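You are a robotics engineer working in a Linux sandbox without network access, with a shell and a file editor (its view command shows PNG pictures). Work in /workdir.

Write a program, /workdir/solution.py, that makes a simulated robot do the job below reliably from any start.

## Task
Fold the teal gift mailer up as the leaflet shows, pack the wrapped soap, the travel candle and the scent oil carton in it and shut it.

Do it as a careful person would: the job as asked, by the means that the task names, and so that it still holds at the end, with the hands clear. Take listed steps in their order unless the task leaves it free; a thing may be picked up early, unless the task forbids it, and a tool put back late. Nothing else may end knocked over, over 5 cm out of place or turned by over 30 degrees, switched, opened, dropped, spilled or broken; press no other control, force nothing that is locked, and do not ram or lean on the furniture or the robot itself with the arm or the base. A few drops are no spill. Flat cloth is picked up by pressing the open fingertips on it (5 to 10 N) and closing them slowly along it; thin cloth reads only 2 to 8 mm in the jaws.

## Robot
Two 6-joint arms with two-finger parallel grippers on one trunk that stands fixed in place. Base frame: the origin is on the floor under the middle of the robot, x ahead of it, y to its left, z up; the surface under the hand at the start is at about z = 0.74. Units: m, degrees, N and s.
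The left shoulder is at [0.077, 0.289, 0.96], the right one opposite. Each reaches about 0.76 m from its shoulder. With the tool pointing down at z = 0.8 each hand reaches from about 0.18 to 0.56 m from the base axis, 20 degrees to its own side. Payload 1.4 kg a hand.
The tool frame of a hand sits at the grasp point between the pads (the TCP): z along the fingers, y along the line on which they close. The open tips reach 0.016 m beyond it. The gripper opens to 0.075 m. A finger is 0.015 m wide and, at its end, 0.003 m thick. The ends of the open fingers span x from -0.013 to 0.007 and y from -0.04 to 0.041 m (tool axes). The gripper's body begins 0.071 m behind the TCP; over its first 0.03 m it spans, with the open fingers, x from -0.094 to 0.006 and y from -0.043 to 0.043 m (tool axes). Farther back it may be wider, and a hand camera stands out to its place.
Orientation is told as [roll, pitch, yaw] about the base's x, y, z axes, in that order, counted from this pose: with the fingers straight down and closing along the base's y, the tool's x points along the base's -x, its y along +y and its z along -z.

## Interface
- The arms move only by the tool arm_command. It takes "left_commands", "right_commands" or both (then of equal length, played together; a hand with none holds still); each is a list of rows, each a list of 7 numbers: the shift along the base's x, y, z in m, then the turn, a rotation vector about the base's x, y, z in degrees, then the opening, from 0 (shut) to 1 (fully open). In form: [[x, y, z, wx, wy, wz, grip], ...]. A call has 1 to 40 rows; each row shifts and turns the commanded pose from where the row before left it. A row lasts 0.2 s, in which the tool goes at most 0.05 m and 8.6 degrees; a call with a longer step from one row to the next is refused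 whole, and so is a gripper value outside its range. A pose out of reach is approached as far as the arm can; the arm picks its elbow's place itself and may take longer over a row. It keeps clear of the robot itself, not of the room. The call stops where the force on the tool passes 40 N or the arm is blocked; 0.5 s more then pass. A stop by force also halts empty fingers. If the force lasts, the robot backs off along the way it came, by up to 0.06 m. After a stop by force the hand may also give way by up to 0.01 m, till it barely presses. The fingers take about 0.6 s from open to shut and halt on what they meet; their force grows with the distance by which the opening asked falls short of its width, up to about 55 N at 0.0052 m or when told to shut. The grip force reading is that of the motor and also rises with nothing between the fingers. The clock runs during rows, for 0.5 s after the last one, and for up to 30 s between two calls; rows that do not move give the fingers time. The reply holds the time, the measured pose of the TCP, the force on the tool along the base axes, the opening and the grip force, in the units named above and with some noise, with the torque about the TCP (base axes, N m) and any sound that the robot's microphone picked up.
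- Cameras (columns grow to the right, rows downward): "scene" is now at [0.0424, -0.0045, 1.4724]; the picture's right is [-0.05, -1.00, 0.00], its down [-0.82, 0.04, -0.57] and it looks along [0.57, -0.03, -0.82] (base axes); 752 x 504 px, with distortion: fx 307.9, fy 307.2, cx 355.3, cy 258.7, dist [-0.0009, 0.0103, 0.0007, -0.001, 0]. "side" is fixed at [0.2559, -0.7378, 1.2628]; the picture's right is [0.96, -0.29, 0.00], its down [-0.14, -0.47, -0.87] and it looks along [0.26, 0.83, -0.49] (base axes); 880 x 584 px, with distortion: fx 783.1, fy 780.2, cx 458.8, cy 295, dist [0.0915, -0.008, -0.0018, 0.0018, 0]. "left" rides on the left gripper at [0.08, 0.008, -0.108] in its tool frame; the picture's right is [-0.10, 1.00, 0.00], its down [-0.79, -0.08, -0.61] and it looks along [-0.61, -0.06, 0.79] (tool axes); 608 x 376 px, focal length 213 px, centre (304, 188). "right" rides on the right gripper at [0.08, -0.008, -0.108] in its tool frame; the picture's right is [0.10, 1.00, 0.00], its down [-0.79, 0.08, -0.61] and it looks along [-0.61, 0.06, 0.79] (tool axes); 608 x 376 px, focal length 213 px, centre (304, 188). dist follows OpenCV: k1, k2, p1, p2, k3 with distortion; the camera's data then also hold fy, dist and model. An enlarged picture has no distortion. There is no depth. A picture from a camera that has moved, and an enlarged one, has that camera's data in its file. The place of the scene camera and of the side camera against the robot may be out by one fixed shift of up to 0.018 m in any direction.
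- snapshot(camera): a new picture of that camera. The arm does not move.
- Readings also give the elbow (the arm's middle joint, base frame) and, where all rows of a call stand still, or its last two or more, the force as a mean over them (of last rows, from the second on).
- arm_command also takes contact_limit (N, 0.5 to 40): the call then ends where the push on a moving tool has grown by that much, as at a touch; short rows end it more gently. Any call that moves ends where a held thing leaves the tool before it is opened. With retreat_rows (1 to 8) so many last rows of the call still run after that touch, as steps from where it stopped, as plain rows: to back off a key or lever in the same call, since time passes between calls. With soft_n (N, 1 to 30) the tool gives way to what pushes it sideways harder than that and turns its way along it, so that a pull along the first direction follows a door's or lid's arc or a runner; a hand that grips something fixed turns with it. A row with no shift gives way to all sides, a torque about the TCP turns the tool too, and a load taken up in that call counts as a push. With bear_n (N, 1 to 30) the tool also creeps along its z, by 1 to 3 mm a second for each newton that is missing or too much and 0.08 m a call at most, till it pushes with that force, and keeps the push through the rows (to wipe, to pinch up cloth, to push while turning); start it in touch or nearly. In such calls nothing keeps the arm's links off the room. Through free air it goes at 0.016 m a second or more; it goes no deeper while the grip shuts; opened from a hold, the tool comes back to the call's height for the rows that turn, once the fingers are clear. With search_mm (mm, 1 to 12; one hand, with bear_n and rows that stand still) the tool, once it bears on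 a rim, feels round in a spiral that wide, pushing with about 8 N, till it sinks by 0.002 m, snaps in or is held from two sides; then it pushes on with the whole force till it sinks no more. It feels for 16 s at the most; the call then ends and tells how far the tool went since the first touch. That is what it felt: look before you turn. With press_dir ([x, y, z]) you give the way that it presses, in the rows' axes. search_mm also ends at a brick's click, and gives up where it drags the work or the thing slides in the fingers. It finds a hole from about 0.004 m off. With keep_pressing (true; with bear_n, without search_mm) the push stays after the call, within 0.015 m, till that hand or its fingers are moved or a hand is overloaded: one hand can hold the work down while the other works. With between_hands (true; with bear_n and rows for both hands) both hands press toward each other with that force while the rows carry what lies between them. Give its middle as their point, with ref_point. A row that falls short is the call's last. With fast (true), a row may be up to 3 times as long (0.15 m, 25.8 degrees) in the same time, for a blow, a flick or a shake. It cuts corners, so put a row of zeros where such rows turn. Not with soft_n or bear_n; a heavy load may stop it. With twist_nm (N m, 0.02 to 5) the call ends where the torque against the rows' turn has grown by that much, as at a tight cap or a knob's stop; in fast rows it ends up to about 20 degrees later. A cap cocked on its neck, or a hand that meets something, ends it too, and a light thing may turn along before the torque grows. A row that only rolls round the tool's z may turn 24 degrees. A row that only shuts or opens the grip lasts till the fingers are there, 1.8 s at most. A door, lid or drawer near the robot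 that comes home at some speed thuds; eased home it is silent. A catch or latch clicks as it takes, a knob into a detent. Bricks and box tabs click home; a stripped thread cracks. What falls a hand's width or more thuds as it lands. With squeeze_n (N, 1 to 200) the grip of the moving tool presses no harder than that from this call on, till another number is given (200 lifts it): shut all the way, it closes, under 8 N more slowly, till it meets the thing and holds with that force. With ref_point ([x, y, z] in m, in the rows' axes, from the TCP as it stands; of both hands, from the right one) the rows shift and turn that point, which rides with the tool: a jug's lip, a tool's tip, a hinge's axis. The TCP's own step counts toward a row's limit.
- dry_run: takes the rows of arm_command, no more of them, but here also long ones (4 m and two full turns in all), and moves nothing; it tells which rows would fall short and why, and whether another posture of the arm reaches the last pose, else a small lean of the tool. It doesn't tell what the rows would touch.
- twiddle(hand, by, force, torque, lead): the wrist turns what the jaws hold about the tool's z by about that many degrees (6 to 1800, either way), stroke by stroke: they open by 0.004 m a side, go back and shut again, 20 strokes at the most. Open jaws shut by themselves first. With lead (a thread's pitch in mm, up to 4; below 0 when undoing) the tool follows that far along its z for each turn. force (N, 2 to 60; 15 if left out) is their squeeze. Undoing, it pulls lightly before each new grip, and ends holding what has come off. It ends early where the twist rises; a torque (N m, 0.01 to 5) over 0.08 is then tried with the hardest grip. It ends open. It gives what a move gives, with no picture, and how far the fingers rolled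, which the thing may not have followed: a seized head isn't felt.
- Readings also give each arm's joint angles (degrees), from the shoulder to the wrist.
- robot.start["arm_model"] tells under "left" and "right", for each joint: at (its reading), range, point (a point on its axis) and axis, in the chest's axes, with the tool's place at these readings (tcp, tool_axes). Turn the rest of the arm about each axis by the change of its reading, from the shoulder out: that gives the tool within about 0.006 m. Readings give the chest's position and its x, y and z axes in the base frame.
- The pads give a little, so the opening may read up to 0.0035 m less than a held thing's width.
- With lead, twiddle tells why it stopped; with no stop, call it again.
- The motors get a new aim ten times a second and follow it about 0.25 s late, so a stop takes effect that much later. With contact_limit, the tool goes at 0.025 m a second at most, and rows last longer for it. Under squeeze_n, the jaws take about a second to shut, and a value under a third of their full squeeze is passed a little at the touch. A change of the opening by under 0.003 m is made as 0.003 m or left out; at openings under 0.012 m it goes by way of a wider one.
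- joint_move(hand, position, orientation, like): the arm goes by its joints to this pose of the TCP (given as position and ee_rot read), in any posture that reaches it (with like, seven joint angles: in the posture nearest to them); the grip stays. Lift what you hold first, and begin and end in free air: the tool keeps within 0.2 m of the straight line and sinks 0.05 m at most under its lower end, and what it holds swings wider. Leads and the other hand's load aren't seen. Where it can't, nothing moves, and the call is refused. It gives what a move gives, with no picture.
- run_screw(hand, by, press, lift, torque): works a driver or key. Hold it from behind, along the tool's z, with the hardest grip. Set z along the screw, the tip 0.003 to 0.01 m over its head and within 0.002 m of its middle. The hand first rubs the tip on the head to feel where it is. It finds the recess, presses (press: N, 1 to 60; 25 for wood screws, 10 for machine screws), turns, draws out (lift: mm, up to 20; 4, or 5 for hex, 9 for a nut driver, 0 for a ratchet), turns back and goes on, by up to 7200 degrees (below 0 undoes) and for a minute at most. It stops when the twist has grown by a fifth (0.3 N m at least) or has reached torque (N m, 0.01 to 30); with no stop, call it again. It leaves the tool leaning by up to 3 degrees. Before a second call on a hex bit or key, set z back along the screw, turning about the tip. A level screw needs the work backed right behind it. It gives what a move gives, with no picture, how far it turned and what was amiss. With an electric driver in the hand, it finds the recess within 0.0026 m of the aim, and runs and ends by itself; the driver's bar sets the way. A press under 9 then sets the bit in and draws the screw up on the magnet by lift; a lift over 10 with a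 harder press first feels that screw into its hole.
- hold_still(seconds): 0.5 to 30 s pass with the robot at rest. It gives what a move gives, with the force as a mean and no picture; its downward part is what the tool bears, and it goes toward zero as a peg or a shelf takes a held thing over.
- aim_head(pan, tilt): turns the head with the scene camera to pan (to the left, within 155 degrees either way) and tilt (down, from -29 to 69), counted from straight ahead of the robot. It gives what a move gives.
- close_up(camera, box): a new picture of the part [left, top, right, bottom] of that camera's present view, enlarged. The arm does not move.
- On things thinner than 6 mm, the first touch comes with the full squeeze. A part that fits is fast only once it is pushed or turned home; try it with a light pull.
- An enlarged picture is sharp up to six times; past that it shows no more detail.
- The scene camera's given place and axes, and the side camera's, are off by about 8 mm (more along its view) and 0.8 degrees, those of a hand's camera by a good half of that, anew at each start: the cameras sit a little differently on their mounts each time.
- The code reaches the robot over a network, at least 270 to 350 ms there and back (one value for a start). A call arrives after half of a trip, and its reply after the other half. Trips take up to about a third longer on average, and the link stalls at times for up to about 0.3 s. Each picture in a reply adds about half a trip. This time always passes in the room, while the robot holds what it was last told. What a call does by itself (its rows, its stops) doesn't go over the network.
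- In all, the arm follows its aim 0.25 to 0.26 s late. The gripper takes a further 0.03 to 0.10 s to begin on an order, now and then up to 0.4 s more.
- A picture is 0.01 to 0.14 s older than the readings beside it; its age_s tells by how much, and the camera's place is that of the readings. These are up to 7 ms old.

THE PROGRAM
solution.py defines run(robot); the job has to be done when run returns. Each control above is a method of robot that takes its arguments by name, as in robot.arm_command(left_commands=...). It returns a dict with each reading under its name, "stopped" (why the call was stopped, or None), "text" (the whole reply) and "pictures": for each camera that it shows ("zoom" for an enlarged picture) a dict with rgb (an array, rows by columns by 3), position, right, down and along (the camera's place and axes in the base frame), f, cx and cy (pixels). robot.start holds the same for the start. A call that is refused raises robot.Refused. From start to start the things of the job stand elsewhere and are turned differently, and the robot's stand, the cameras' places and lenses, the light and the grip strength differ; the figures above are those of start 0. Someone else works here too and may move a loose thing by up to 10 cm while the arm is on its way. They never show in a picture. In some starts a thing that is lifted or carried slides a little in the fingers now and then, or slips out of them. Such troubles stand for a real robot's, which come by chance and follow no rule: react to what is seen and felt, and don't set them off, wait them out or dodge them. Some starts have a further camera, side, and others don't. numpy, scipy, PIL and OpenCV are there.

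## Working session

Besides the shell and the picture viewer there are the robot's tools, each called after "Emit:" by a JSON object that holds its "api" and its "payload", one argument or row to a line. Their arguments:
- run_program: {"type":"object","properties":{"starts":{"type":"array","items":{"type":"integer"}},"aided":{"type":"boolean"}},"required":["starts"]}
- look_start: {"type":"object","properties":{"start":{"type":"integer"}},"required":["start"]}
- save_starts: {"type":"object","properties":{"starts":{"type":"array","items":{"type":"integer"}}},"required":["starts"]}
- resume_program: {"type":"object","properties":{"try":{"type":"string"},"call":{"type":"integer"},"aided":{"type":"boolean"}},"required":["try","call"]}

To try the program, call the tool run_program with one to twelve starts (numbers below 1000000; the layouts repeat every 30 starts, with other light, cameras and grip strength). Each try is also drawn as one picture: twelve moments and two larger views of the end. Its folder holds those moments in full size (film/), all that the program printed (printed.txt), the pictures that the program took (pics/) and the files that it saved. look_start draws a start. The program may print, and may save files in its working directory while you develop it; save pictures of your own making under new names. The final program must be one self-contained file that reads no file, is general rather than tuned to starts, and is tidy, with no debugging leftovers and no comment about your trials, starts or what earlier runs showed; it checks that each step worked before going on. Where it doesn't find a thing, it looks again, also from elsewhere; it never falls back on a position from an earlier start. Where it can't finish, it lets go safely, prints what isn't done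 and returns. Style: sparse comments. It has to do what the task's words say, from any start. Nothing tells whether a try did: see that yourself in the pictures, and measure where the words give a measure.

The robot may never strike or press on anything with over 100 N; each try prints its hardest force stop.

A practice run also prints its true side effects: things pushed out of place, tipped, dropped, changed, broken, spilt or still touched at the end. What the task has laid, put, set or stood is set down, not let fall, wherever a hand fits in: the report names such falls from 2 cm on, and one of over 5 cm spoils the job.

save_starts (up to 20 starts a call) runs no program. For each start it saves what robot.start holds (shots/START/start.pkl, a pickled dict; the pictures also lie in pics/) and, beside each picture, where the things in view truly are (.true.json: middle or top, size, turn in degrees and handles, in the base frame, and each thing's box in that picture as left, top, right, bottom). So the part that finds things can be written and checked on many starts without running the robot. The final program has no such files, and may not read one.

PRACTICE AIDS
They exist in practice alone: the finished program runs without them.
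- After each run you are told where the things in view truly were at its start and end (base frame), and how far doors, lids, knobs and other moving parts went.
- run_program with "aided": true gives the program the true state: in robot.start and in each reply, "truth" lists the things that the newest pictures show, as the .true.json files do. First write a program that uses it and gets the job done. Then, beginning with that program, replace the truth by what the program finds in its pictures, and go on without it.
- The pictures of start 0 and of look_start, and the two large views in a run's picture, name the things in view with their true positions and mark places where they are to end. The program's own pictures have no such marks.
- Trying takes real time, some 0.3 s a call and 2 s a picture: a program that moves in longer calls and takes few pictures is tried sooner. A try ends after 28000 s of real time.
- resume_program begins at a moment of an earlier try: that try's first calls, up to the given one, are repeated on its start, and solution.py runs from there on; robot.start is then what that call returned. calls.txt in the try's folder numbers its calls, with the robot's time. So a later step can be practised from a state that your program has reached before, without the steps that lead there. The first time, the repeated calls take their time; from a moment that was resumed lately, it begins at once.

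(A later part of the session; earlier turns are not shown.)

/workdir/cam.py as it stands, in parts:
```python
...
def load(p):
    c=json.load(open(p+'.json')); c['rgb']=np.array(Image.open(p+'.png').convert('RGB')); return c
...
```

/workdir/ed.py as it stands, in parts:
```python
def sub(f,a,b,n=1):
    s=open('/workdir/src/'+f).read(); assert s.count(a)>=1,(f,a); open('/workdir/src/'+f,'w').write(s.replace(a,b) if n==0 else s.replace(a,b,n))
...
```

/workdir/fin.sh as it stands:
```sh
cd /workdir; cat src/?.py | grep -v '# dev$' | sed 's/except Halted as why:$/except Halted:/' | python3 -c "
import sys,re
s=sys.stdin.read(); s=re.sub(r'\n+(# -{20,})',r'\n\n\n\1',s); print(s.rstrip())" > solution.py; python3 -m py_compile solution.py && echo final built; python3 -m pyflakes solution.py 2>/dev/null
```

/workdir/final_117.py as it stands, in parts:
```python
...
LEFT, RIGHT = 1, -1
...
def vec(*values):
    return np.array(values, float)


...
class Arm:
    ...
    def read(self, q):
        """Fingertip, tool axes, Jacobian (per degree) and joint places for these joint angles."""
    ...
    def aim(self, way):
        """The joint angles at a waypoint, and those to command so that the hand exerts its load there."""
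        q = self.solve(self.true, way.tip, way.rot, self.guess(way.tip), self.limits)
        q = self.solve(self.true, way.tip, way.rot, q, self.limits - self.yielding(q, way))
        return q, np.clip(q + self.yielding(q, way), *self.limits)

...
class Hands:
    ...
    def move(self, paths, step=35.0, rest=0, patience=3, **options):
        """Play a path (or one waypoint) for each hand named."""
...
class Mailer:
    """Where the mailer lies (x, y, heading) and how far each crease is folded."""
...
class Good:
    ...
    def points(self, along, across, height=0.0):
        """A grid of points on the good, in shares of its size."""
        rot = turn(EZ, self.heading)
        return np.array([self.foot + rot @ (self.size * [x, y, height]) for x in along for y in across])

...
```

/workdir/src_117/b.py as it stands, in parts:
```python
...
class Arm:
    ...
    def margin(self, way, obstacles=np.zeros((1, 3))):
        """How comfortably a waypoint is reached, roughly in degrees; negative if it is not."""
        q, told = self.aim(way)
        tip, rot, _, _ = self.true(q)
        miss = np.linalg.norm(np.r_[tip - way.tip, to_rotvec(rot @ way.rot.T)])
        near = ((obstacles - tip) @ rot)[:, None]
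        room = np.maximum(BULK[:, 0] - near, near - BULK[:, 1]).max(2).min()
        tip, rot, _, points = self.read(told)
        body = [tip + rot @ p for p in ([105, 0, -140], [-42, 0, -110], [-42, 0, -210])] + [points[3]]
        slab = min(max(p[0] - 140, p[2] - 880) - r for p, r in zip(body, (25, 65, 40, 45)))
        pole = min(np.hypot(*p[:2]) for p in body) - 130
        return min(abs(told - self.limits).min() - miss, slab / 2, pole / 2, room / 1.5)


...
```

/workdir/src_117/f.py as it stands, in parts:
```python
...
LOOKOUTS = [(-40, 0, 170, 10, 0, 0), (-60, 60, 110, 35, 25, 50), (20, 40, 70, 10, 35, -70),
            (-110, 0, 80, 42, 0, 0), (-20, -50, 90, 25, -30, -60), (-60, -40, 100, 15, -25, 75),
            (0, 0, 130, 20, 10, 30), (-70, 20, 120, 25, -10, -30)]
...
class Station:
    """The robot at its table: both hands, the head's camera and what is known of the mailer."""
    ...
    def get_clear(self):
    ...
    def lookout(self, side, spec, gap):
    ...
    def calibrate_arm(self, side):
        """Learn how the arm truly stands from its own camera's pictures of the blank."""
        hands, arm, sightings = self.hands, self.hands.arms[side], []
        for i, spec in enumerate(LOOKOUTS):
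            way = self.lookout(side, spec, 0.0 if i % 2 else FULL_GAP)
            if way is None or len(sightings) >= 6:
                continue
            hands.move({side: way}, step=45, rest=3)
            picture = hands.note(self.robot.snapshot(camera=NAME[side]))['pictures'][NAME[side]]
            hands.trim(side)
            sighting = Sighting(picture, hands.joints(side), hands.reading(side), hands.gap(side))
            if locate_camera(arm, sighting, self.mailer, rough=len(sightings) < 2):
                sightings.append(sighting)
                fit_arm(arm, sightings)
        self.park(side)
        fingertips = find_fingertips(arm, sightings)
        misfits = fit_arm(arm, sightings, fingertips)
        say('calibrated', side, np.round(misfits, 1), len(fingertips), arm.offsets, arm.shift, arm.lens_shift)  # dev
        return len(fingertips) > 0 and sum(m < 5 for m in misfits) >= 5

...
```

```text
truly, at the start (base frame, m): teal gift mailer middle [0.465, 0.105, 0.741], turned -91.0 degrees; wrapped soap middle [0.487, -0.183, 0.759], turned -82.0 degrees; teal gift mailer inside top [0.469, 0.105, 0.743], turned -91.0 degrees; travel candle middle [0.577, -0.18, 0.761], turned -85.0 degrees; scent oil carton middle [0.661, -0.167, 0.761], turned -90.0 degrees; teal gift mailer front wall middle [0.384, 0.106, 0.741], turned to 0.0 degrees (shut 90.0, open 0.0); teal gift mailer right front ear middle [0.383, -0.008, 0.741], turned to -0.0 degrees (shut 90.0, open 0.0); teal gift mailer left front ear middle [0.386, 0.219, 0.741], turned to -0.0 degrees (shut 90.0, open 0.0); teal gift mailer right outer wall middle [0.463, -0.016, 0.741], turned to -0.0 degrees (shut 90.0, open 0.0); teal gift mailer left outer wall middle [0.466, 0.226, 0.741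], turned to -0.0 degrees (shut 90.0, open 0.0); teal gift mailer right wall top middle [0.463, -0.047, 0.741], turned to 0.0 degrees (shut 90.0, open 0.0); teal gift mailer left wall top middle [0.467, 0.257, 0.741], turned to 0.0 degrees (shut 90.0, open 0.0); teal gift mailer right inner wall middle [0.462, -0.077, 0.741], turned to 0.0 degrees (shut 90.0, open 0.0); teal gift mailer back wall middle [0.546, 0.104, 0.741], turned to -0.0 degrees (shut 90.0, open 0.0); teal gift mailer left inner wall middle [0.467, 0.287, 0.741], turned to 0.0 degrees (shut 90.0, open 0.0); teal gift mailer right back ear middle [0.543, -0.01, 0.741], turned to 0.0 degrees (shut 90.0, open 0.0)
truly, at the end (base frame, m): teal gift mailer middle [0.42, 0.037, 0.741], turned -89.0 degrees; wrapped soap middle [0.419, -0.007, 0.753], turned -179.0 degrees; teal gift mailer inside top [0.424, 0.037, 0.743], turned -89.0 degrees; travel candle middle [0.438, 0.05, 0.755], turned -97.0 degrees; scent oil carton middle [0.421, 0.091, 0.755], turned -178.0 degrees; teal gift mailer left front ear middle [0.388, 0.127, 0.768], turned to 89.5 degrees (shut 90.0, open 0.0); teal gift mailer left wall top middle [0.419, 0.127, 0.796], turned to 92.8 degrees (shut 90.0, open 0.0); teal gift mailer left outer wall middle [0.419, 0.131, 0.769], turned to 89.5 degrees (shut 90.0, open 0.0); teal gift mailer left inner wall middle [0.419, 0.123, 0.769], turned to 86.4 degrees (shut 90.0, open 0.0); teal gift mailer left lid wing middle [0.419, 0.118, 0.774], turned to 93.7 degrees (shut 90.0, open 0.0); teal gift mailer left back ear middle [0.449, 0.128, 0.767], turned to 89.5 degrees (shut 90.0, open 0.0); teal gift mailer right front ear middle [0.392, -0.054, 0.768], turned to 89.5 degrees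 (shut 90.0, open 0.0); teal gift mailer right wall top middle [0.422, -0.053, 0.796], turned to 93.5 degrees (shut 90.0, open 0.0); teal gift mailer right outer wall middle [0.422, -0.056, 0.769], turned to 89.5 degrees (shut 90.0, open 0.0); teal gift mailer right inner wall middle [0.422, -0.049, 0.769], turned to 85.7 degrees (shut 90.0, open 0.0); teal gift mailer right lid wing middle [0.423, -0.044, 0.774], turned to 91.3 degrees (shut 90.0, open 0.0)
truly, parts that move: teal gift mailer front wall turns from 90 (shut) to 0 (open) degrees: 0 at the start, 0 to 150.6 on the way, 89.3 at the end; teal gift mailer right front ear turns from 90 (shut) to 0 (open) degrees: -0 at the start, -39.3 to 168.5 on the way, 89.5 at the end; teal gift mailer left front ear turns from 90 (shut) to 0 (open) degrees: -0 at the start, -39.3 to 151.8 on the way, 89.5 at the end; teal gift mailer right outer wall turns from 90 (shut) to 0 (open) degrees: -0 at the start, -0.1 to 90.7 on the way, 89.5 at the end; teal gift mailer left outer wall turns from 90 (shut) to 0 (open) degrees: -0 at the start, -0.1 to 90.5 on the way, 89.5 at the end; teal gift mailer right wall top turns from 90 (shut) to 0 (open) degrees: 0 at the start, -0.4 to 94.9 on the way, 93.5 at the end; teal gift mailer left wall top turns from 90 (shut) to 0 (open) degrees: 0 at the start, 0 to 98.3 on the way, 92.8 at the end; teal gift mailer right inner wall turns from 90 (shut) to 0 (open) degrees: 0 at the start, 0 to 110.6 on the way, 85.7 at the end
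The mailer is folded, packed and shut.

start 289: the program ran to its end; ended at 1192 s after 514 calls; force stops 0; side effects: none; picture: runs/117_start289/film.png
truly, at the start (base frame, m): teal gift mailer middle [0.44, 0.225, 0.741], turned -78.0 degrees; wrapped soap middle [0.534, -0.101, 0.759], turned 95.0 degrees; teal gift mailer inside top [0.443, 0.226, 0.743], turned -78.0 degrees; travel candle middle [0.444, -0.1, 0.761], turned 92.0 degrees; scent oil carton middle [0.359, -0.109, 0.761], turned 87.0 degrees; teal gift mailer front wall middle [0.36, 0.207, 0.741], turned to 0.0 degrees (shut 90.0, open 0.0); teal gift mailer right front ear middle [0.386, 0.097, 0.741], turned to -0.0 degrees (shut 90.0, open 0.0); teal gift mailer left front ear middle [0.337, 0.318, 0.741], turned to -0.0 degrees (shut 90.0, open 0.0); teal gift mailer right outer wall middle [0.466, 0.107, 0.741], turned to -0.0 degrees (shut 90.0, open 0.0); teal gift mailer left outer wall middle [0.413, 0.343, 0.741], turned to -0.0 degrees (shut 90.0, open 0.0); teal gift mailer right wall top middle [0.472, 0.077, 0.741], turned to 0.0 degrees (shut 90.0, open 0.0); teal gift mailer back wall middle [0.519, 0.243, 0.741], turned to -0.0 degrees (shut 90.0, open 0.0); teal gift mailer left wall top middle [0.407, 0.373, 0.741], turned to 0.0 degrees (shut 90.0, open 0.0); teal gift mailer right inner wall middle [0.479, 0.047, 0.741], turned to 0.0 degrees (shut 90.0, open 0.0); teal gift mailer left inner wall middle [0.4, 0.403, 0.741], turned to 0.0 degrees (shut 90.0, open 0.0); teal gift mailer right back ear middle [0.542, 0.131, 0.741], turned to 0.0 degrees (shut 90.0, open 0.0)
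truly, at the end (base frame, m): teal gift mailer middle [0.418, 0.104, 0.741], turned -88.0 degrees; wrapped soap middle [0.421, 0.062, 0.753], turned 3.0 degrees; teal gift mailer inside top [0.422, 0.104, 0.743], turned -88.0 degrees; travel candle middle [0.434, 0.118, 0.755], turned 51.0 degrees; scent oil carton middle [0.419, 0.162, 0.755], turned 3.0 degrees; teal gift mailer left front ear middle [0.385, 0.193, 0.768], turned to 89.5 degrees (shut 90.0, open 0.0); teal gift mailer left wall top middle [0.415, 0.194, 0.796], turned to 92.8 degrees (shut 90.0, open 0.0); teal gift mailer left outer wall middle [0.415, 0.198, 0.769], turned to 89.5 degrees (shut 90.0, open 0.0); teal gift mailer left inner wall middle [0.416, 0.191, 0.769], turned to 86.5 degrees (shut 90.0, open 0.0); teal gift mailer left lid wing middle [0.416, 0.184, 0.774], turned to 94.8 degrees (shut 90.0, open 0.0); teal gift mailer left back ear middle [0.445, 0.195, 0.767], turned to 89.5 degrees (shut 90.0, open 0.0); teal gift mailer front wall middle [0.364, 0.103, 0.769], turned to 89.2 degrees (shut 90.0, open 0.0); teal gift mailer tuck flap middle [0.367, 0.103, 0.768], turned to 88.3 degrees (shut 90.0, open 0.0); teal gift mailer lid middle [0.418, 0.104, 0.794], turned to 91.3 degrees (shut 90.0, open 0.0); gift goods board middle [0.444, -0.104, 0.744], turned 92.0 degrees
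truly, parts that move: teal gift mailer front wall turns from 90 (shut) to 0 (open) degrees: 0 at the start, 0 to 152.5 on the way, 89.2 at the end; teal gift mailer right front ear turns from 90 (shut) to 0 (open) degrees: -0 at the start, -45.9 to 168.9 on the way, 89.5 at the end; teal gift mailer left front ear turns from 90 (shut) to 0 (open) degrees: -0 at the start, -45.9 to 152.3 on the way, 89.5 at the end; teal gift mailer right outer wall turns from 90 (shut) to 0 (open) degrees: -0 at the start, -0.1 to 90.6 on the way, 89.5 at the end; teal gift mailer left outer wall turns from 90 (shut) to 0 (open) degrees: -0 at the start, -0.2 to 90.5 on the way, 89.5 at the end; teal gift mailer right wall top turns from 90 (shut) to 0 (open) degrees: 0 at the start, -0.1 to 95.9 on the way, 92.4 at the end; teal gift mailer back wall turns from 90 (shut) to 0 (open) degrees: -0 at the start, -0 to 148.2 on the way, 91.3 at the end; teal gift mailer left wall top turns from 90 (shut) to 0 (open) degrees: 0 at the start, 0 to 98.3 on the way, 92.8 at the end
The mailer is folded, packed and shut.
```

```bash
cd /workdir; awk '{printf "%s:%s:%s ", $1,$2,$4}' runs/117_start284/calls.txt; echo; ls runs/117_start284/pics | grep png | tr '\n' ' '; cat > solution.py <<'E'
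def run(robot):
    print('\n'.join(l for l in robot.start['text'].splitlines() if l.startswith(('left','stop')) and 'moment' not in l))
E
```

```text
1:2.7:arm_command 2:4.1:aim_head 3:4.4:snapshot 4:5.0:close_up 5:5.6:snapshot 6:8.0:arm_command 7:8.3:snapshot 8:10.4:arm_command 9:11.6:arm_command 10:13.8:arm_command 11:16.1:arm_command 12:17.3:arm_command 13:18.6:aim_head 14:18.9:snapshot 15:19.5:close_up 16:20.1:snapshot 17:22.5:arm_command 18:22.8:snapshot 19:25.1:arm_command 20:26.3:arm_command 21:28.6:arm_command 22:30.9:arm_command 23:32.1:arm_command 24:33.4:aim_head 25:33.7:snapshot 26:34.4:close_up 27:34.9:snapshot 28:37.3:arm_command 29:37.6:snapshot 30:39.9:arm_command 31:41.1:arm_command 32:43.3:arm_command 33:45.7:arm_command 34:46.9:arm_command 35:48.2:aim_head 36:48.5:snapshot 37:49.1:close_up 38:49.7:snapshot 39:52.1:arm_command 40:52.4:snapshot 41:54.7:arm_command 42:55.9:arm_command 43:58.1:arm_command 44:60.6:arm_command 45:61.8:arm_command 46:63.0:arm_command 
000_left.png 000_right.png 000_scene.png 000_side.png 003_scene.png 004_zoom.png 005_scene.png 007_left.png 016_scene.png 017_zoom.png 018_scene.png 020_left.png 029_scene.png 030_zoom.png 031_scene.png 033_left.png 042_scene.png 043_zoom.png 044_scene.png 046_left.png 
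```

Emit:
{"api": "resume_program", "payload": {
  "try": "117_start284",
  "call": 8
}}

```text
start 284: the program ran to its end; ended at 11 s after 0 calls; force stops 0; side effects: none; picture: runs/118_start284/film.png
truly, at the start (base frame, m): teal gift mailer middle [0.284, 0.31, 0.741], turned -82.0 degrees; wrapped soap middle [0.442, -0.076, 0.759], turned 136.0 degrees; teal gift mailer inside top [0.287, 0.31, 0.743], turned -82.0 degrees; travel candle middle [0.374, -0.135, 0.761], turned 133.0 degrees; scent oil carton middle [0.317, -0.198, 0.761], turned 128.0 degrees; gift goods board middle [0.377, -0.138, 0.744], turned 133.0 degrees; teal gift mailer right inner wall middle [0.309, 0.129, 0.741], turned to 0.0 degrees (shut 90.0, open 0.0); teal gift mailer back wall middle [0.364, 0.321, 0.741], turned to -0.0 degrees (shut 90.0, open 0.0); teal gift mailer right wall top middle [0.304, 0.159, 0.741], turned to 0.0 degrees (shut 90.0, open 0.0); teal gift mailer right outer wall middle [0.3, 0.19, 0.741], turned to -0.0 degrees (shut 90.0, open 0.0); teal gift mailer right back ear middle [0.379, 0.208, 0.741], turned to 0.0 degrees (shut 90.0, open 0.0); teal gift mailer front wall middle [0.203, 0.298, 0.741], turned to 0.0 degrees (shut 90.0, open 0.0); teal gift mailer right front ear middle [0.22, 0.186, 0.741], turned to -0.0 degrees (shut 90.0, open 0.0); teal gift mailer lid middle [0.443, 0.332, 0.741], turned to -0.0 degrees (shut 90.0, open 0.0); teal gift mailer left outer wall middle [0.267, 0.43, 0.741], turned to -0.0 degrees (shut 90.0, open 0.0); teal gift mailer left back ear middle [0.347, 0.433, 0.741], turned to 0.0 degrees (shut 90.0, open 0.0)
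truly, at the end (base frame, m): teal gift mailer middle [0.284, 0.31, 0.741], turned -82.0 degrees; wrapped soap middle [0.442, -0.076, 0.759], turned 136.0 degrees; teal gift mailer inside top [0.287, 0.31, 0.743], turned -82.0 degrees; travel candle middle [0.374, -0.135, 0.761], turned 133.0 degrees; scent oil carton middle [0.317, -0.198, 0.761], turned 128.0 degrees; teal gift mailer front wall middle [0.203, 0.298, 0.741], turned to 0.0 degrees (shut 90.0, open 0.0); teal gift mailer left outer wall middle [0.267, 0.43, 0.741], turned to -0.0 degrees (shut 90.0, open 0.0); teal gift mailer left front ear middle [0.189, 0.411, 0.741], turned to -0.0 degrees (shut 90.0, open 0.0); teal gift mailer left wall top middle [0.263, 0.46, 0.741], turned to 0.0 degrees (shut 90.0, open 0.0); teal gift mailer back wall middle [0.364, 0.321, 0.741], turned to -0.0 degrees (shut 90.0, open 0.0); teal gift mailer left back ear middle [0.347, 0.433, 0.741], turned to 0.0 degrees (shut 90.0, open 0.0); teal gift mailer left inner wall middle [0.259, 0.49, 0.741], turned to 0.0 degrees (shut 90.0, open 0.0); teal gift mailer right front ear middle [0.22, 0.186, 0.741], turned to -0.0 degrees (shut 90.0, open 0.0); teal gift mailer right outer wall middle [0.3, 0.19, 0.741], turned to -0.0 degrees (shut 90.0, open 0.0); teal gift mailer right back ear middle [0.379, 0.208, 0.741], turned to 0.0 degrees (shut 90.0, open 0.0); teal gift mailer lid middle [0.443, 0.332, 0.741], turned to -0.0 degrees (shut 90.0, open 0.0)
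truly, parts that move: teal gift mailer right inner wall turns from 90 (shut) to 0 (open) degrees: 0 at the start, 0 to 0 on the way, 0 at the end; teal gift mailer back wall turns from 90 (shut) to 0 (open) degrees: -0 at the start, -0 to -0 on the way, -0 at the end; teal gift mailer right wall top turns from 90 (shut) to 0 (open) degrees: 0 at the start, 0 to 0 on the way, 0 at the end; teal gift mailer right outer wall turns from 90 (shut) to 0 (open) degrees: -0 at the start, -0 to -0 on the way, -0 at the end; teal gift mailer right back ear turns from 90 (shut) to 0 (open) degrees: 0 at the start, 0 to 0 on the way, 0 at the end; teal gift mailer front wall turns from 90 (shut) to 0 (open) degrees: 0 at the start, 0 to 0 on the way, 0 at the end; teal gift mailer right front ear turns from 90 (shut) to 0 (open) degrees: -0 at the start, -0 to -0 on the way, -0 at the end; teal gift mailer lid turns from 90 (shut) to 0 (open) degrees: -0 at the start, -0 to -0 on the way, -0 at the end
left_position: [0.2504, 0.3485, 0.8892]
left_ee_rot: [-22.3, -12.5, 32.7]
left_contact_force: [2.0, 0.9, 0.4]
left_finger_gap: 0.0
left_finger_force: 43.0
left_joint angles: [-33.0, -16.4, 0.0, 141.5, 42.5, 67.7, -0.3]
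left_elbow: [0.0139, 0.27, 1.2132]
left hand out of reach, approached as far as the arm can: row 5 (row 5: the arm would meet the robot's body; short by 0.007 m and 4.0 degrees)
left joints allow a turn about the tool's z of: [0.0, -130.0]
```

```bash
cd /workdir && cp final_117.py solution.py && wc -l solution.py
```

```text
2058 solution.py
```

```bash
cd /workdir && python3 - <<'E'
from ed import *
sub('f.py','''            hands.move({side: way}, step=45, rest=3)
''','''            try:
                hands.move({side: way}, step=45, rest=3)
            except Halted:
                self.get_clear()
                continue
''')
E
cat > /tmp/t.py <<'E'
import pickle,sys,glob
sys.path.insert(0,'/workdir')
from final_117 import *
np.set_printoptions(suppress=True,precision=0,linewidth=200)
st=pickle.load(open(sorted(glob.glob('/workdir/shots/*/start.pkl'))[0],'rb'))
class R: start=st
s=Station(R); a=s.hands.arms[LEFT]
def d(q):
    tip,rot,_,P=a.read(q); cam=tip+rot@vec(105,0,-140)
    return cam, [round(np.linalg.norm(cam-p)) for p in P[:2]], P[:2].ravel()
print('stop',d(vec(-33,-16.4,141.5,42.5,67.7,-0.3)))
for x in (270,284,298):
    s.mailer=Mailer((x,310,8))
    for sp in LOOKOUTS:
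        w=s.lookout(LEFT,sp,0)
        if w: q=a.aim(w)[1]; print(x,w.tip,q,*d(q)[:2])
E
python3 /tmp/t.py
```

```text
stop (array([120., 321., 979.]), [88, 48], array([ 60., 300., 919.,  77., 311., 960.]))
270 [250. 311. 910.] [ -3. -18. 131.  57.  90.  -0.] [ 122.  304. 1030.] [127, 82]
270 [252. 371. 850.] [-55.  -5. 147.  34.  50.  -2.] [111. 333. 947.] [67, 45]
270 [308. 354. 810.] [-29.  13. 131.  44.  55. -99.] [250. 510. 862.] [289, 282]
270 [355. 316. 820.] [ -3.  -9. 159. -12.  90.   0.] [183. 307. 854.] [140, 148]
270 [273. 262. 830.] [ 43.  10. 140.  36. 126. -17.] [168. 279. 969.] [121, 94]
270 [232. 270. 840.] [ 27. -19. 150.  49. 118. 103.] [183. 119. 915.] [219, 206]
270 [290. 313. 870.] [-17. -14. 141.  36.  76.  16.] [156. 277. 977.] [114, 83]
270 [219. 329. 860.] [ 10. -41. 157.  41. 105. -16.] [ 72. 349. 954.] [61, 53]
284 [264. 311. 910.] [ -3. -15. 129.  56.  90.  -0.] [ 136.  304. 1030.] [134, 90]
284 [266. 371. 850.] [-52.  -4. 146.  31.  50.   2.] [125. 333. 947.] [79, 57]
284 [322. 354. 810.] [-27.  15. 128.  44.  55. -97.] [264. 511. 862.] [299, 291]
284 [369. 316. 820.] [ -3.  -5. 156. -13.  90.   0.] [197. 307. 854.] [152, 158]
284 [286. 262. 830.] [ 41.  11. 138.  35. 126. -19.] [182. 279. 969.] [134, 108]
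284 [246. 270. 840.] [ 25. -16. 148.  47. 118. 101.] [197. 119. 915.] [226, 214]
284 [304. 313. 870.] [-16. -11. 138.  35.  76.  17.] [170. 277. 977.] [126, 96]
284 [233. 329. 860.] [  9. -36. 156.  38. 104. -18.] [ 86. 350. 954.] [66, 53]
298 [278. 311. 910.] [ -3. -12. 127.  55.  90.  -0.] [ 150.  305. 1030.] [143, 99]
298 [255. 370. 850.] [-54.  -5. 147.  34.  50.  -1.] [114. 333. 947.] [69, 47]
298 [336. 354. 810.] [-26.  17. 125.  44.  55. -96.] [279. 511. 862.] [309, 301]
298 [358. 315. 820.] [ -3.  -8. 158. -12.  90.   0.] [186. 306. 854.] [142, 150]
298 [300. 262. 830.] [ 39.  13. 136.  33. 127. -22.] [196. 280. 969.] [147, 121]
298 [260. 270. 840.] [ 23. -13. 146.  45. 118.  98.] [210. 120. 915.] [235, 222]
298 [318. 313. 870.] [-15.  -8. 136.  35.  77.  18.] [183. 278. 977.] [138, 109]
298 [247. 329. 860.] [  8. -32. 154.  35. 104. -19.] [101. 350. 954.] [73, 57]
```

```bash
cd /workdir && python3 - <<'E'
from ed import *
sub('b.py','''        return min(abs(told - self.limits).min() - miss, slab / 2, pole / 2, room / 1.5)''','''        shoulder = np.linalg.norm(body[0] - points[1]) - 75
        return min(abs(told - self.limits).min() - miss, slab / 2, pole / 2, shoulder / 2, room / 1.5)''')
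E
sh fin.sh && python3 lint.py; cp solution.py final_119.py; rm -rf src_119; cp -r src src_119; diff final_117.py solution.py
```

```text
final built
166c166,167
<         return min(abs(told - self.limits).min() - miss, slab / 2, pole / 2, room / 1.5)
---
>         shoulder = np.linalg.norm(body[0] - points[1]) - 75
>         return min(abs(told - self.limits).min() - miss, slab / 2, pole / 2, shoulder / 2, room / 1.5)
928c929,933
<             hands.move({side: way}, step=45, rest=3)
---
>             try:
>                 hands.move({side: way}, step=45, rest=3)
>             except Halted:
>                 self.get_clear()
>                 continue
```

Emit:
{"api": "run_program", "payload": {
  "starts": [284,290,291,292,293,294,295,296,297,298,299]
}}

```text
start 284: the program ran to its end; ended at 1170 s after 501 calls; force stops 0; side effects: none; picture: runs/119_start284/film.png
truly, at the start (base frame, m): teal gift mailer middle [0.284, 0.31, 0.741], turned -82.0 degrees; wrapped soap middle [0.442, -0.076, 0.759], turned 136.0 degrees; teal gift mailer inside top [0.287, 0.31, 0.743], turned -82.0 degrees; travel candle middle [0.374, -0.135, 0.761], turned 133.0 degrees; scent oil carton middle [0.317, -0.198, 0.761], turned 128.0 degrees; gift goods board middle [0.377, -0.138, 0.744], turned 133.0 degrees; teal gift mailer right inner wall middle [0.309, 0.129, 0.741], turned to 0.0 degrees (shut 90.0, open 0.0); teal gift mailer back wall middle [0.364, 0.321, 0.741], turned to -0.0 degrees (shut 90.0, open 0.0); teal gift mailer right wall top middle [0.304, 0.159, 0.741], turned to 0.0 degrees (shut 90.0, open 0.0); teal gift mailer right outer wall middle [0.3, 0.19, 0.741], turned to -0.0 degrees (shut 90.0, open 0.0);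 teal gift mailer right back ear middle [0.379, 0.208, 0.741], turned to 0.0 degrees (shut 90.0, open 0.0); teal gift mailer front wall middle [0.203, 0.298, 0.741], turned to 0.0 degrees (shut 90.0, open 0.0); teal gift mailer right front ear middle [0.22, 0.186, 0.741], turned to -0.0 degrees (shut 90.0, open 0.0); teal gift mailer lid middle [0.443, 0.332, 0.741], turned to -0.0 degrees (shut 90.0, open 0.0); teal gift mailer left outer wall middle [0.267, 0.43, 0.741], turned to -0.0 degrees (shut 90.0, open 0.0); teal gift mailer left back ear middle [0.347, 0.433, 0.741], turned to 0.0 degrees (shut 90.0, open 0.0)
truly, at the end (base frame, m): teal gift mailer middle [0.419, 0.109, 0.741], turned -89.0 degrees; wrapped soap middle [0.42, 0.065, 0.753], turned -179.0 degrees; teal gift mailer inside top [0.423, 0.109, 0.743], turned -89.0 degrees; travel candle middle [0.438, 0.122, 0.755], turned 105.0 degrees; scent oil carton middle [0.421, 0.163, 0.755], turned -179.0 degrees; teal gift mailer left wall top middle [0.418, 0.199, 0.796], turned to 93.2 degrees (shut 90.0, open 0.0); teal gift mailer left front ear middle [0.387, 0.198, 0.768], turned to 89.5 degrees (shut 90.0, open 0.0); teal gift mailer left outer wall middle [0.418, 0.202, 0.769], turned to 89.5 degrees (shut 90.0, open 0.0); teal gift mailer left inner wall middle [0.418, 0.195, 0.769], turned to 86.1 degrees (shut 90.0, open 0.0); teal gift mailer left lid wing middle [0.418, 0.191, 0.774], turned to 90.1 degrees (shut 90.0, open 0.0); teal gift mailer left back ear middle [0.448, 0.199, 0.767], turned to 89.5 degrees (shut 90.0, open 0.0); gift goods board middle [0.377, -0.138, 0.744], turned 133.0 degrees; teal gift mailer front wall middle [0.365, 0.108, 0.769], turned to 89.1 degrees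 (shut 90.0, open 0.0); teal gift mailer tuck flap middle [0.368, 0.108, 0.768], turned to 88.3 degrees (shut 90.0, open 0.0); teal gift mailer lid middle [0.42, 0.109, 0.794], turned to 91.2 degrees (shut 90.0, open 0.0); teal gift mailer back wall middle [0.473, 0.11, 0.769], turned to 91.3 degrees (shut 90.0, open 0.0)
truly, parts that move: teal gift mailer right inner wall turns from 90 (shut) to 0 (open) degrees: 0 at the start, 0 to 110.9 on the way, 92.7 at the end; teal gift mailer back wall turns from 90 (shut) to 0 (open) degrees: -0 at the start, -0 to 148 on the way, 91.3 at the end; teal gift mailer right wall top turns from 90 (shut) to 0 (open) degrees: 0 at the start, -0.4 to 89.5 on the way, 86.5 at the end; teal gift mailer right outer wall turns from 90 (shut) to 0 (open) degrees: -0 at the start, -0.1 to 90.5 on the way, 89.5 at the end; teal gift mailer right back ear turns from 90 (shut) to 0 (open) degrees: 0 at the start, -24.4 to 162.3 on the way, 89.5 at the end; teal gift mailer front wall turns from 90 (shut) to 0 (open) degrees: 0 at the start, 0 to 149.7 on the way, 89.1 at the end; teal gift mailer right front ear turns from 90 (shut) to 0 (open) degrees: -0 at the start, -36.7 to 166.6 on the way, 89.5 at the end; teal gift mailer lid turns from 90 (shut) to 0 (open) degrees: -0 at the start, -34.8 to 91.2 on the way, 91.2 at the end
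The mailer is folded, packed and shut.

start 290: the program ran to its end; ended at 1167 s after 506 calls; force stops 0; side effects: none; picture: runs/119_start290/film.png
truly, at the start (base frame, m): teal gift mailer middle [0.504, 0.196, 0.741], turned -102.0 degrees; wrapped soap middle [0.586, -0.151, 0.759], turned 107.0 degrees; teal gift mailer inside top [0.508, 0.195, 0.743], turned -102.0 degrees; travel candle middle [0.498, -0.168, 0.761], turned 104.0 degrees; scent oil carton middle [0.417, -0.195, 0.761], turned 99.0 degrees; teal gift mailer right front ear middle [0.403, 0.101, 0.741], turned to -0.0 degrees (shut 90.0, open 0.0); teal gift mailer front wall middle [0.425, 0.213, 0.741], turned to 0.0 degrees (shut 90.0, open 0.0); teal gift mailer right outer wall middle [0.48, 0.078, 0.741], turned to -0.0 degrees (shut 90.0, open 0.0); teal gift mailer right wall top middle [0.474, 0.047, 0.741], turned to 0.0 degrees (shut 90.0, open 0.0); teal gift mailer right inner wall middle [0.468, 0.018, 0.741], turned to 0.0 degrees (shut 90.0, open 0.0); teal gift mailer left front ear middle [0.449, 0.324, 0.741], turned to -0.0 degrees (shut 90.0, open 0.0); teal gift mailer right back ear middle [0.56, 0.069, 0.741], turned to 0.0 degrees (shut 90.0, open 0.0); teal gift mailer left outer wall middle [0.529, 0.315, 0.741], turned to -0.0 degrees (shut 90.0, open 0.0); teal gift mailer back wall middle [0.584, 0.18, 0.741], turned to -0.0 degrees (shut 90.0, open 0.0); teal gift mailer left wall top middle [0.535, 0.345, 0.741], turned to 0.0 degrees (shut 90.0, open 0.0); teal gift mailer left inner wall middle [0.541, 0.375, 0.741], turned to 0.0 degrees (shut 90.0, open 0.0)
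truly, at the end (base frame, m): teal gift mailer middle [0.423, 0.047, 0.741], turned -90.0 degrees; wrapped soap middle [0.429, -0.002, 0.753], turned -180.0 degrees; teal gift mailer inside top [0.427, 0.047, 0.743], turned -90.0 degrees; travel candle middle [0.439, 0.054, 0.755], turned 90.0 degrees; scent oil carton middle [0.422, 0.098, 0.755], turned 5.0 degrees; teal gift mailer left front ear middle [0.393, 0.137, 0.768], turned to 89.5 degrees (shut 90.0, open 0.0); teal gift mailer left wall top middle [0.424, 0.137, 0.796], turned to 92.2 degrees (shut 90.0, open 0.0); gift goods board middle [0.499, -0.172, 0.744], turned 104.0 degrees; teal gift mailer left outer wall middle [0.424, 0.141, 0.769], turned to 89.5 degrees (shut 90.0, open 0.0); teal gift mailer left inner wall middle [0.424, 0.133, 0.769], turned to 87.1 degrees (shut 90.0, open 0.0); teal gift mailer left lid wing middle [0.424, 0.129, 0.774], turned to 90.6 degrees (shut 90.0, open 0.0); teal gift mailer left back ear middle [0.454, 0.137, 0.767], turned to 89.5 degrees (shut 90.0, open 0.0); teal gift mailer right front ear middle [0.392, -0.043, 0.768], turned to 89.5 degrees (shut 90.0, open 0.0); teal gift mailer right wall top middle [0.423, -0.043, 0.796], turned to 91.6 degrees (shut 90.0, open 0.0); teal gift mailer right outer wall middle [0.423, -0.047, 0.769], turned to 89.5 degrees (shut 90.0, open 0.0); teal gift mailer right inner wall middle [0.423, -0.039, 0.769], turned to 87.7 degrees (shut 90.0, open 0.0)
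truly, parts that move: teal gift mailer right front ear turns from 90 (shut) to 0 (open) degrees: -0 at the start, -30.1 to 164.8 on the way, 89.5 at the end; teal gift mailer front wall turns from 90 (shut) to 0 (open) degrees: 0 at the start, 0 to 148 on the way, 89.3 at the end; teal gift mailer right outer wall turns from 90 (shut) to 0 (open) degrees: -0 at the start, -0.1 to 90.6 on the way, 89.5 at the end; teal gift mailer right wall top turns from 90 (shut) to 0 (open) degrees: 0 at the start, -0.1 to 92.9 on the way, 91.6 at the end; teal gift mailer right inner wall turns from 90 (shut) to 0 (open) degrees: 0 at the start, -0.1 to 110.7 on the way, 87.7 at the end; teal gift mailer left front ear turns from 90 (shut) to 0 (open) degrees: -0 at the start, -30.1 to 152.3 on the way, 89.5 at the end; teal gift mailer right back ear turns from 90 (shut) to 0 (open) degrees: 0 at the start, -24.7 to 161.6 on the way, 89.5 at the end; teal gift mailer left outer wall turns from 90 (shut) to 0 (open) degrees: -0 at the start, -0.1 to 90.5 on the way, 89.5 at the end
The mailer is folded, packed and shut.

start 291: the program ran to its end; ended at 1056 s after 458 calls; force stops 0; side effects: none; picture: runs/119_start291/film.png
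truly, at the start (base frame, m): teal gift mailer middle [0.366, 0.277, 0.741], turned -103.0 degrees; wrapped soap middle [0.323, -0.123, 0.759], turned -90.0 degrees; teal gift mailer inside top [0.37, 0.276, 0.743], turned -103.0 degrees; travel candle middle [0.413, -0.132, 0.761], turned -93.0 degrees; scent oil carton middle [0.498, -0.128, 0.761], turned -98.0 degrees; teal gift mailer right outer wall middle [0.34, 0.159, 0.741], turned to -0.0 degrees (shut 90.0, open 0.0); teal gift mailer right wall top middle [0.333, 0.129, 0.741], turned to 0.0 degrees (shut 90.0, open 0.0); teal gift mailer right front ear middle [0.263, 0.184, 0.741], turned to -0.0 degrees (shut 90.0, open 0.0); teal gift mailer right back ear middle [0.419, 0.149, 0.741], turned to 0.0 degrees (shut 90.0, open 0.0); teal gift mailer front wall middle [0.287, 0.295, 0.741], turned to 0.0 degrees (shut 90.0, open 0.0); teal gift mailer right inner wall middle [0.326, 0.1, 0.741], turned to 0.0 degrees (shut 90.0, open 0.0); teal gift mailer back wall middle [0.446, 0.259, 0.741], turned to -0.0 degrees (shut 90.0, open 0.0); teal gift mailer right lid wing middle [0.502, 0.142, 0.741], turned to 0.0 degrees (shut 90.0, open 0.0); teal gift mailer lid middle [0.524, 0.242, 0.741], turned to -0.0 degrees (shut 90.0, open 0.0); teal gift mailer left outer wall middle [0.393, 0.395, 0.741], turned to -0.0 degrees (shut 90.0, open 0.0); teal gift mailer left front ear middle [0.313, 0.406, 0.741], turned to -0.0 degrees (shut 90.0, open 0.0)
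truly, at the end (base frame, m): teal gift mailer middle [0.418, 0.092, 0.741], turned -90.0 degrees; wrapped soap middle [0.419, 0.045, 0.753], turned -178.0 degrees; teal gift mailer inside top [0.422, 0.092, 0.743], turned -90.0 degrees; travel candle middle [0.437, 0.102, 0.755], turned -115.0 degrees; scent oil carton middle [0.422, 0.145, 0.755], turned -179.0 degrees; teal gift mailer left front ear middle [0.387, 0.181, 0.768], turned to 89.5 degrees (shut 90.0, open 0.0); teal gift mailer left wall top middle [0.418, 0.182, 0.796], turned to 93.2 degrees (shut 90.0, open 0.0); teal gift mailer left outer wall middle [0.418, 0.185, 0.769], turned to 89.5 degrees (shut 90.0, open 0.0); gift goods board middle [0.413, -0.128, 0.744], turned -93.0 degrees; teal gift mailer left inner wall middle [0.418, 0.178, 0.769], turned to 86.0 degrees (shut 90.0, open 0.0); teal gift mailer left lid wing middle [0.418, 0.174, 0.774], turned to 88.9 degrees (shut 90.0, open 0.0); teal gift mailer left back ear middle [0.448, 0.182, 0.767], turned to 89.5 degrees (shut 90.0, open 0.0); teal gift mailer front wall middle [0.364, 0.091, 0.769], turned to 89.1 degrees (shut 90.0, open 0.0); teal gift mailer tuck flap middle [0.367, 0.091, 0.768], turned to 88.3 degrees (shut 90.0, open 0.0); teal gift mailer lid middle [0.419, 0.092, 0.794], turned to 91.2 degrees (shut 90.0, open 0.0)
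truly, parts that move: teal gift mailer right outer wall turns from 90 (shut) to 0 (open) degrees: -0 at the start, -0.1 to 90.5 on the way, 89.5 at the end; teal gift mailer right wall top turns from 90 (shut) to 0 (open) degrees: 0 at the start, 0 to 92 on the way, 89.4 at the end; teal gift mailer right front ear turns from 90 (shut) to 0 (open) degrees: -0 at the start, -37.5 to 166.8 on the way, 89.5 at the end; teal gift mailer right back ear turns from 90 (shut) to 0 (open) degrees: 0 at the start, -24.5 to 159.4 on the way, 89.5 at the end; teal gift mailer front wall turns from 90 (shut) to 0 (open) degrees: 0 at the start, 0 to 150.1 on the way, 89.1 at the end; teal gift mailer right inner wall turns from 90 (shut) to 0 (open) degrees: 0 at the start, 0 to 110.6 on the way, 89.8 at the end; teal gift mailer back wall turns from 90 (shut) to 0 (open) degrees: -0 at the start, -0 to 148 on the way, 91.3 at the end; teal gift mailer right lid wing turns from 90 (shut) to 0 (open) degrees: 0 at the start, 0 to 168.8 on the way, 88.9 at the end
The mailer is folded, packed and shut.

start 292: the program ran to its end; ended at 1114 s after 481 calls; force stops 0; side effects: none; picture: runs/119_start292/film.png
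truly, at the start (base frame, m): teal gift mailer middle [0.344, 0.07, 0.741], turned -110.0 degrees; wrapped soap middle [0.383, -0.232, 0.759], turned -131.0 degrees; teal gift mailer inside top [0.348, 0.068, 0.743], turned -110.0 degrees; travel candle middle [0.445, -0.297, 0.761], turned -134.0 degrees; scent oil carton middle [0.511, -0.351, 0.761], turned -139.0 degrees; teal gift mailer front wall middle [0.268, 0.097, 0.741], turned to 0.0 degrees (shut 90.0, open 0.0); teal gift mailer right front ear middle [0.23, -0.01, 0.741], turned to -0.0 degrees (shut 90.0, open 0.0); teal gift mailer right outer wall middle [0.303, -0.044, 0.741], turned to -0.0 degrees (shut 90.0, open 0.0); teal gift mailer right inner wall middle [0.282, -0.102, 0.741], turned to 0.0 degrees (shut 90.0, open 0.0); teal gift mailer right wall top middle [0.293, -0.073, 0.741], turned to 0.0 degrees (shut 90.0, open 0.0); gift goods board middle [0.448, -0.294, 0.744], turned -134.0 degrees; teal gift mailer left front ear middle [0.307, 0.204, 0.741], turned to -0.0 degrees (shut 90.0, open 0.0); teal gift mailer back wall middle [0.421, 0.042, 0.741], turned to -0.0 degrees (shut 90.0, open 0.0); teal gift mailer right back ear middle [0.381, -0.064, 0.741], turned to 0.0 degrees (shut 90.0, open 0.0); teal gift mailer left outer wall middle [0.385, 0.183, 0.741], turned to -0.0 degrees (shut 90.0, open 0.0); teal gift mailer right lid wing middle [0.462, -0.081, 0.741], turned to 0.0 degrees (shut 90.0, open 0.0)
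truly, at the end (base frame, m): teal gift mailer middle [0.424, 0.107, 0.741], turned -83.0 degrees; wrapped soap middle [0.427, 0.063, 0.753], turned -172.0 degrees; teal gift mailer inside top [0.428, 0.108, 0.743], turned -83.0 degrees; travel candle middle [0.44, 0.122, 0.755], turned -126.0 degrees; scent oil carton middle [0.418, 0.162, 0.755], turned -171.0 degrees; gift goods board middle [0.448, -0.294, 0.744], turned -134.0 degrees; teal gift mailer left wall top middle [0.413, 0.197, 0.797], turned to 87.0 degrees (shut 90.0, open 0.0); teal gift mailer left front ear middle [0.383, 0.193, 0.768], turned to 89.5 degrees (shut 90.0, open 0.0); teal gift mailer left outer wall middle [0.413, 0.2, 0.769], turned to 89.5 degrees (shut 90.0, open 0.0); teal gift mailer left inner wall middle [0.414, 0.193, 0.77], turned to 92.2 degrees (shut 90.0, open 0.0); teal gift mailer left lid wing middle [0.415, 0.188, 0.774], turned to 92.2 degrees (shut 90.0, open 0.0); teal gift mailer left back ear middle [0.443, 0.2, 0.767], turned to 89.5 degrees (shut 90.0, open 0.0); teal gift mailer front wall middle [0.37, 0.101, 0.769], turned to 89.4 degrees (shut 90.0, open 0.0); teal gift mailer tuck flap middle [0.373, 0.101, 0.768], turned to 88.0 degrees (shut 90.0, open 0.0); teal gift mailer lid middle [0.424, 0.107, 0.794], turned to 91.5 degrees (shut 90.0, open 0.0)
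truly, parts that move: teal gift mailer front wall turns from 90 (shut) to 0 (open) degrees: 0 at the start, 0 to 150 on the way, 89.4 at the end; teal gift mailer right front ear turns from 90 (shut) to 0 (open) degrees: -0 at the start, -38 to 167.2 on the way, 89.5 at the end; teal gift mailer right outer wall turns from 90 (shut) to 0 (open) degrees: -0 at the start, -0.1 to 91 on the way, 89.5 at the end; teal gift mailer right inner wall turns from 90 (shut) to 0 (open) degrees: 0 at the start, 0 to 109.9 on the way, 85.8 at the end; teal gift mailer right wall top turns from 90 (shut) to 0 (open) degrees: 0 at the start, 0 to 95 on the way, 93.5 at the end; teal gift mailer left front ear turns from 90 (shut) to 0 (open) degrees: -0 at the start, -38 to 151.8 on the way, 89.5 at the end; teal gift mailer back wall turns from 90 (shut) to 0 (open) degrees: -0 at the start, -0 to 147.7 on the way, 91 at the end; teal gift mailer right back ear turns from 90 (shut) to 0 (open) degrees: 0 at the start, -23.5 to 164.1 on the way, 89.5 at the end
The mailer is folded, packed and shut.

start 293: the program ran to its end; ended at 1177 s after 497 calls; force stops 1, the hardest at 40 N; side effects: none; picture: runs/119_start293/film.png
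truly, at the start (base frame, m): teal gift mailer middle [0.307, 0.221, 0.741], turned -122.0 degrees; wrapped soap middle [0.464, -0.151, 0.759], turned 97.0 degrees; teal gift mailer inside top [0.31, 0.219, 0.743], turned -122.0 degrees; travel candle middle [0.374, -0.152, 0.761], turned 94.0 degrees; scent oil carton middle [0.29, -0.165, 0.761], turned 89.0 degrees; teal gift mailer back wall middle [0.377, 0.178, 0.741], turned to -0.0 degrees (shut 90.0, open 0.0); teal gift mailer front wall middle [0.238, 0.263, 0.741], turned to 0.0 degrees (shut 90.0, open 0.0); teal gift mailer left outer wall middle [0.37, 0.324, 0.741], turned to -0.0 degrees (shut 90.0, open 0.0); teal gift mailer left back ear middle [0.435, 0.276, 0.741], turned to 0.0 degrees (shut 90.0, open 0.0); teal gift mailer right back ear middle [0.316, 0.082, 0.741], turned to 0.0 degrees (shut 90.0, open 0.0); teal gift mailer right outer wall middle [0.244, 0.118, 0.741], turned to -0.0 degrees (shut 90.0, open 0.0); teal gift mailer lid middle [0.445, 0.136, 0.741], turned to -0.0 degrees (shut 90.0, open 0.0); teal gift mailer left wall top middle [0.386, 0.35, 0.741], turned to 0.0 degrees (shut 90.0, open 0.0); teal gift mailer left front ear middle [0.298, 0.359, 0.741], turned to -0.0 degrees (shut 90.0, open 0.0); teal gift mailer right wall top middle [0.228, 0.091, 0.741], turned to 0.0 degrees (shut 90.0, open 0.0); teal gift mailer right front ear middle [0.179, 0.166, 0.741], turned to -0.0 degrees (shut 90.0, open 0.0)
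truly, at the end (base frame, m): teal gift mailer middle [0.416, 0.05, 0.741], turned -90.0 degrees; wrapped soap middle [0.414, 0.013, 0.753], turned 1.0 degrees; teal gift mailer inside top [0.42, 0.05, 0.743], turned -90.0 degrees; travel candle middle [0.433, 0.066, 0.755], turned 68.0 degrees; scent oil carton middle [0.415, 0.109, 0.755], turned 3.0 degrees; gift goods board middle [0.375, -0.156, 0.744], turned 94.0 degrees; teal gift mailer left front ear middle [0.385, 0.14, 0.768], turned to 89.5 degrees (shut 90.0, open 0.0); teal gift mailer left wall top middle [0.416, 0.14, 0.796], turned to 93.3 degrees (shut 90.0, open 0.0); teal gift mailer left outer wall middle [0.416, 0.143, 0.769], turned to 89.5 degrees (shut 90.0, open 0.0); teal gift mailer left inner wall middle [0.416, 0.136, 0.769], turned to 85.9 degrees (shut 90.0, open 0.0); teal gift mailer left lid wing middle [0.416, 0.131, 0.774], turned to 91.7 degrees (shut 90.0, open 0.0); teal gift mailer left back ear middle [0.446, 0.14, 0.767], turned to 89.5 degrees (shut 90.0, open 0.0); teal gift mailer right front ear middle [0.386, -0.041, 0.768], turned to 89.5 degrees (shut 90.0, open 0.0); teal gift mailer right wall top middle [0.417, -0.041, 0.796], turned to 93.6 degrees (shut 90.0, open 0.0); teal gift mailer right outer wall middle [0.417, -0.044, 0.769], turned to 89.5 degrees (shut 90.0, open 0.0); teal gift mailer front wall middle [0.362, 0.049, 0.769], turned to 89.2 degrees (shut 90.0, open 0.0)
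truly, parts that move: teal gift mailer back wall turns from 90 (shut) to 0 (open) degrees: -0 at the start, -0 to 150 on the way, 91.2 at the end; teal gift mailer front wall turns from 90 (shut) to 0 (open) degrees: 0 at the start, 0 to 149.3 on the way, 89.2 at the end; teal gift mailer left outer wall turns from 90 (shut) to 0 (open) degrees: -0 at the start, -0.1 to 90.5 on the way, 89.5 at the end; teal gift mailer left back ear turns from 90 (shut) to 0 (open) degrees: 0 at the start, -30.8 to 171.3 on the way, 89.5 at the end; teal gift mailer right back ear turns from 90 (shut) to 0 (open) degrees: 0 at the start, -30.8 to 166.9 on the way, 89.5 at the end; teal gift mailer right outer wall turns from 90 (shut) to 0 (open) degrees: -0 at the start, -0.1 to 90.6 on the way, 89.5 at the end; teal gift mailer lid turns from 90 (shut) to 0 (open) degrees: -0 at the start, -35.6 to 91.3 on the way, 91.3 at the end; teal gift mailer left wall top turns from 90 (shut) to 0 (open) degrees: 0 at the start, 0 to 98.4 on the way, 93.3 at the end
The mailer is folded, packed and shut.

start 294: the program ran to its end; ended at 1121 s after 473 calls; force stops 0; side effects: none; picture: runs/119_start294/film.png
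truly, at the start (base frame, m): teal gift mailer middle [0.406, 0.238, 0.741], turned -116.0 degrees; wrapped soap middle [0.376, -0.257, 0.759], turned -26.0 degrees; teal gift mailer inside top [0.41, 0.236, 0.743], turned -116.0 degrees; travel candle middle [0.423, -0.18, 0.761], turned -29.0 degrees; scent oil carton middle [0.458, -0.103, 0.761], turned -34.0 degrees; gift goods board middle [0.42, -0.178, 0.744], turned -29.0 degrees; teal gift mailer right front ear middle [0.285, 0.171, 0.741], turned to -0.0 degrees (shut 90.0, open 0.0); teal gift mailer right outer wall middle [0.353, 0.129, 0.741], turned to -0.0 degrees (shut 90.0, open 0.0); teal gift mailer right wall top middle [0.34, 0.101, 0.741], turned to 0.0 degrees (shut 90.0, open 0.0); teal gift mailer right inner wall middle [0.327, 0.074, 0.741], turned to 0.0 degrees (shut 90.0, open 0.0); teal gift mailer front wall middle [0.333, 0.273, 0.741], turned to 0.0 degrees (shut 90.0, open 0.0); teal gift mailer right back ear middle [0.429, 0.101, 0.741], turned to 0.0 degrees (shut 90.0, open 0.0); teal gift mailer back wall middle [0.48, 0.202, 0.741], turned to -0.0 degrees (shut 90.0, open 0.0); teal gift mailer right lid wing middle [0.508, 0.075, 0.741], turned to 0.0 degrees (shut 90.0, open 0.0); teal gift mailer left front ear middle [0.384, 0.375, 0.741], turned to -0.0 degrees (shut 90.0, open 0.0); teal gift mailer left outer wall middle [0.459, 0.347, 0.741], turned to -0.0 degrees (shut 90.0, open 0.0)
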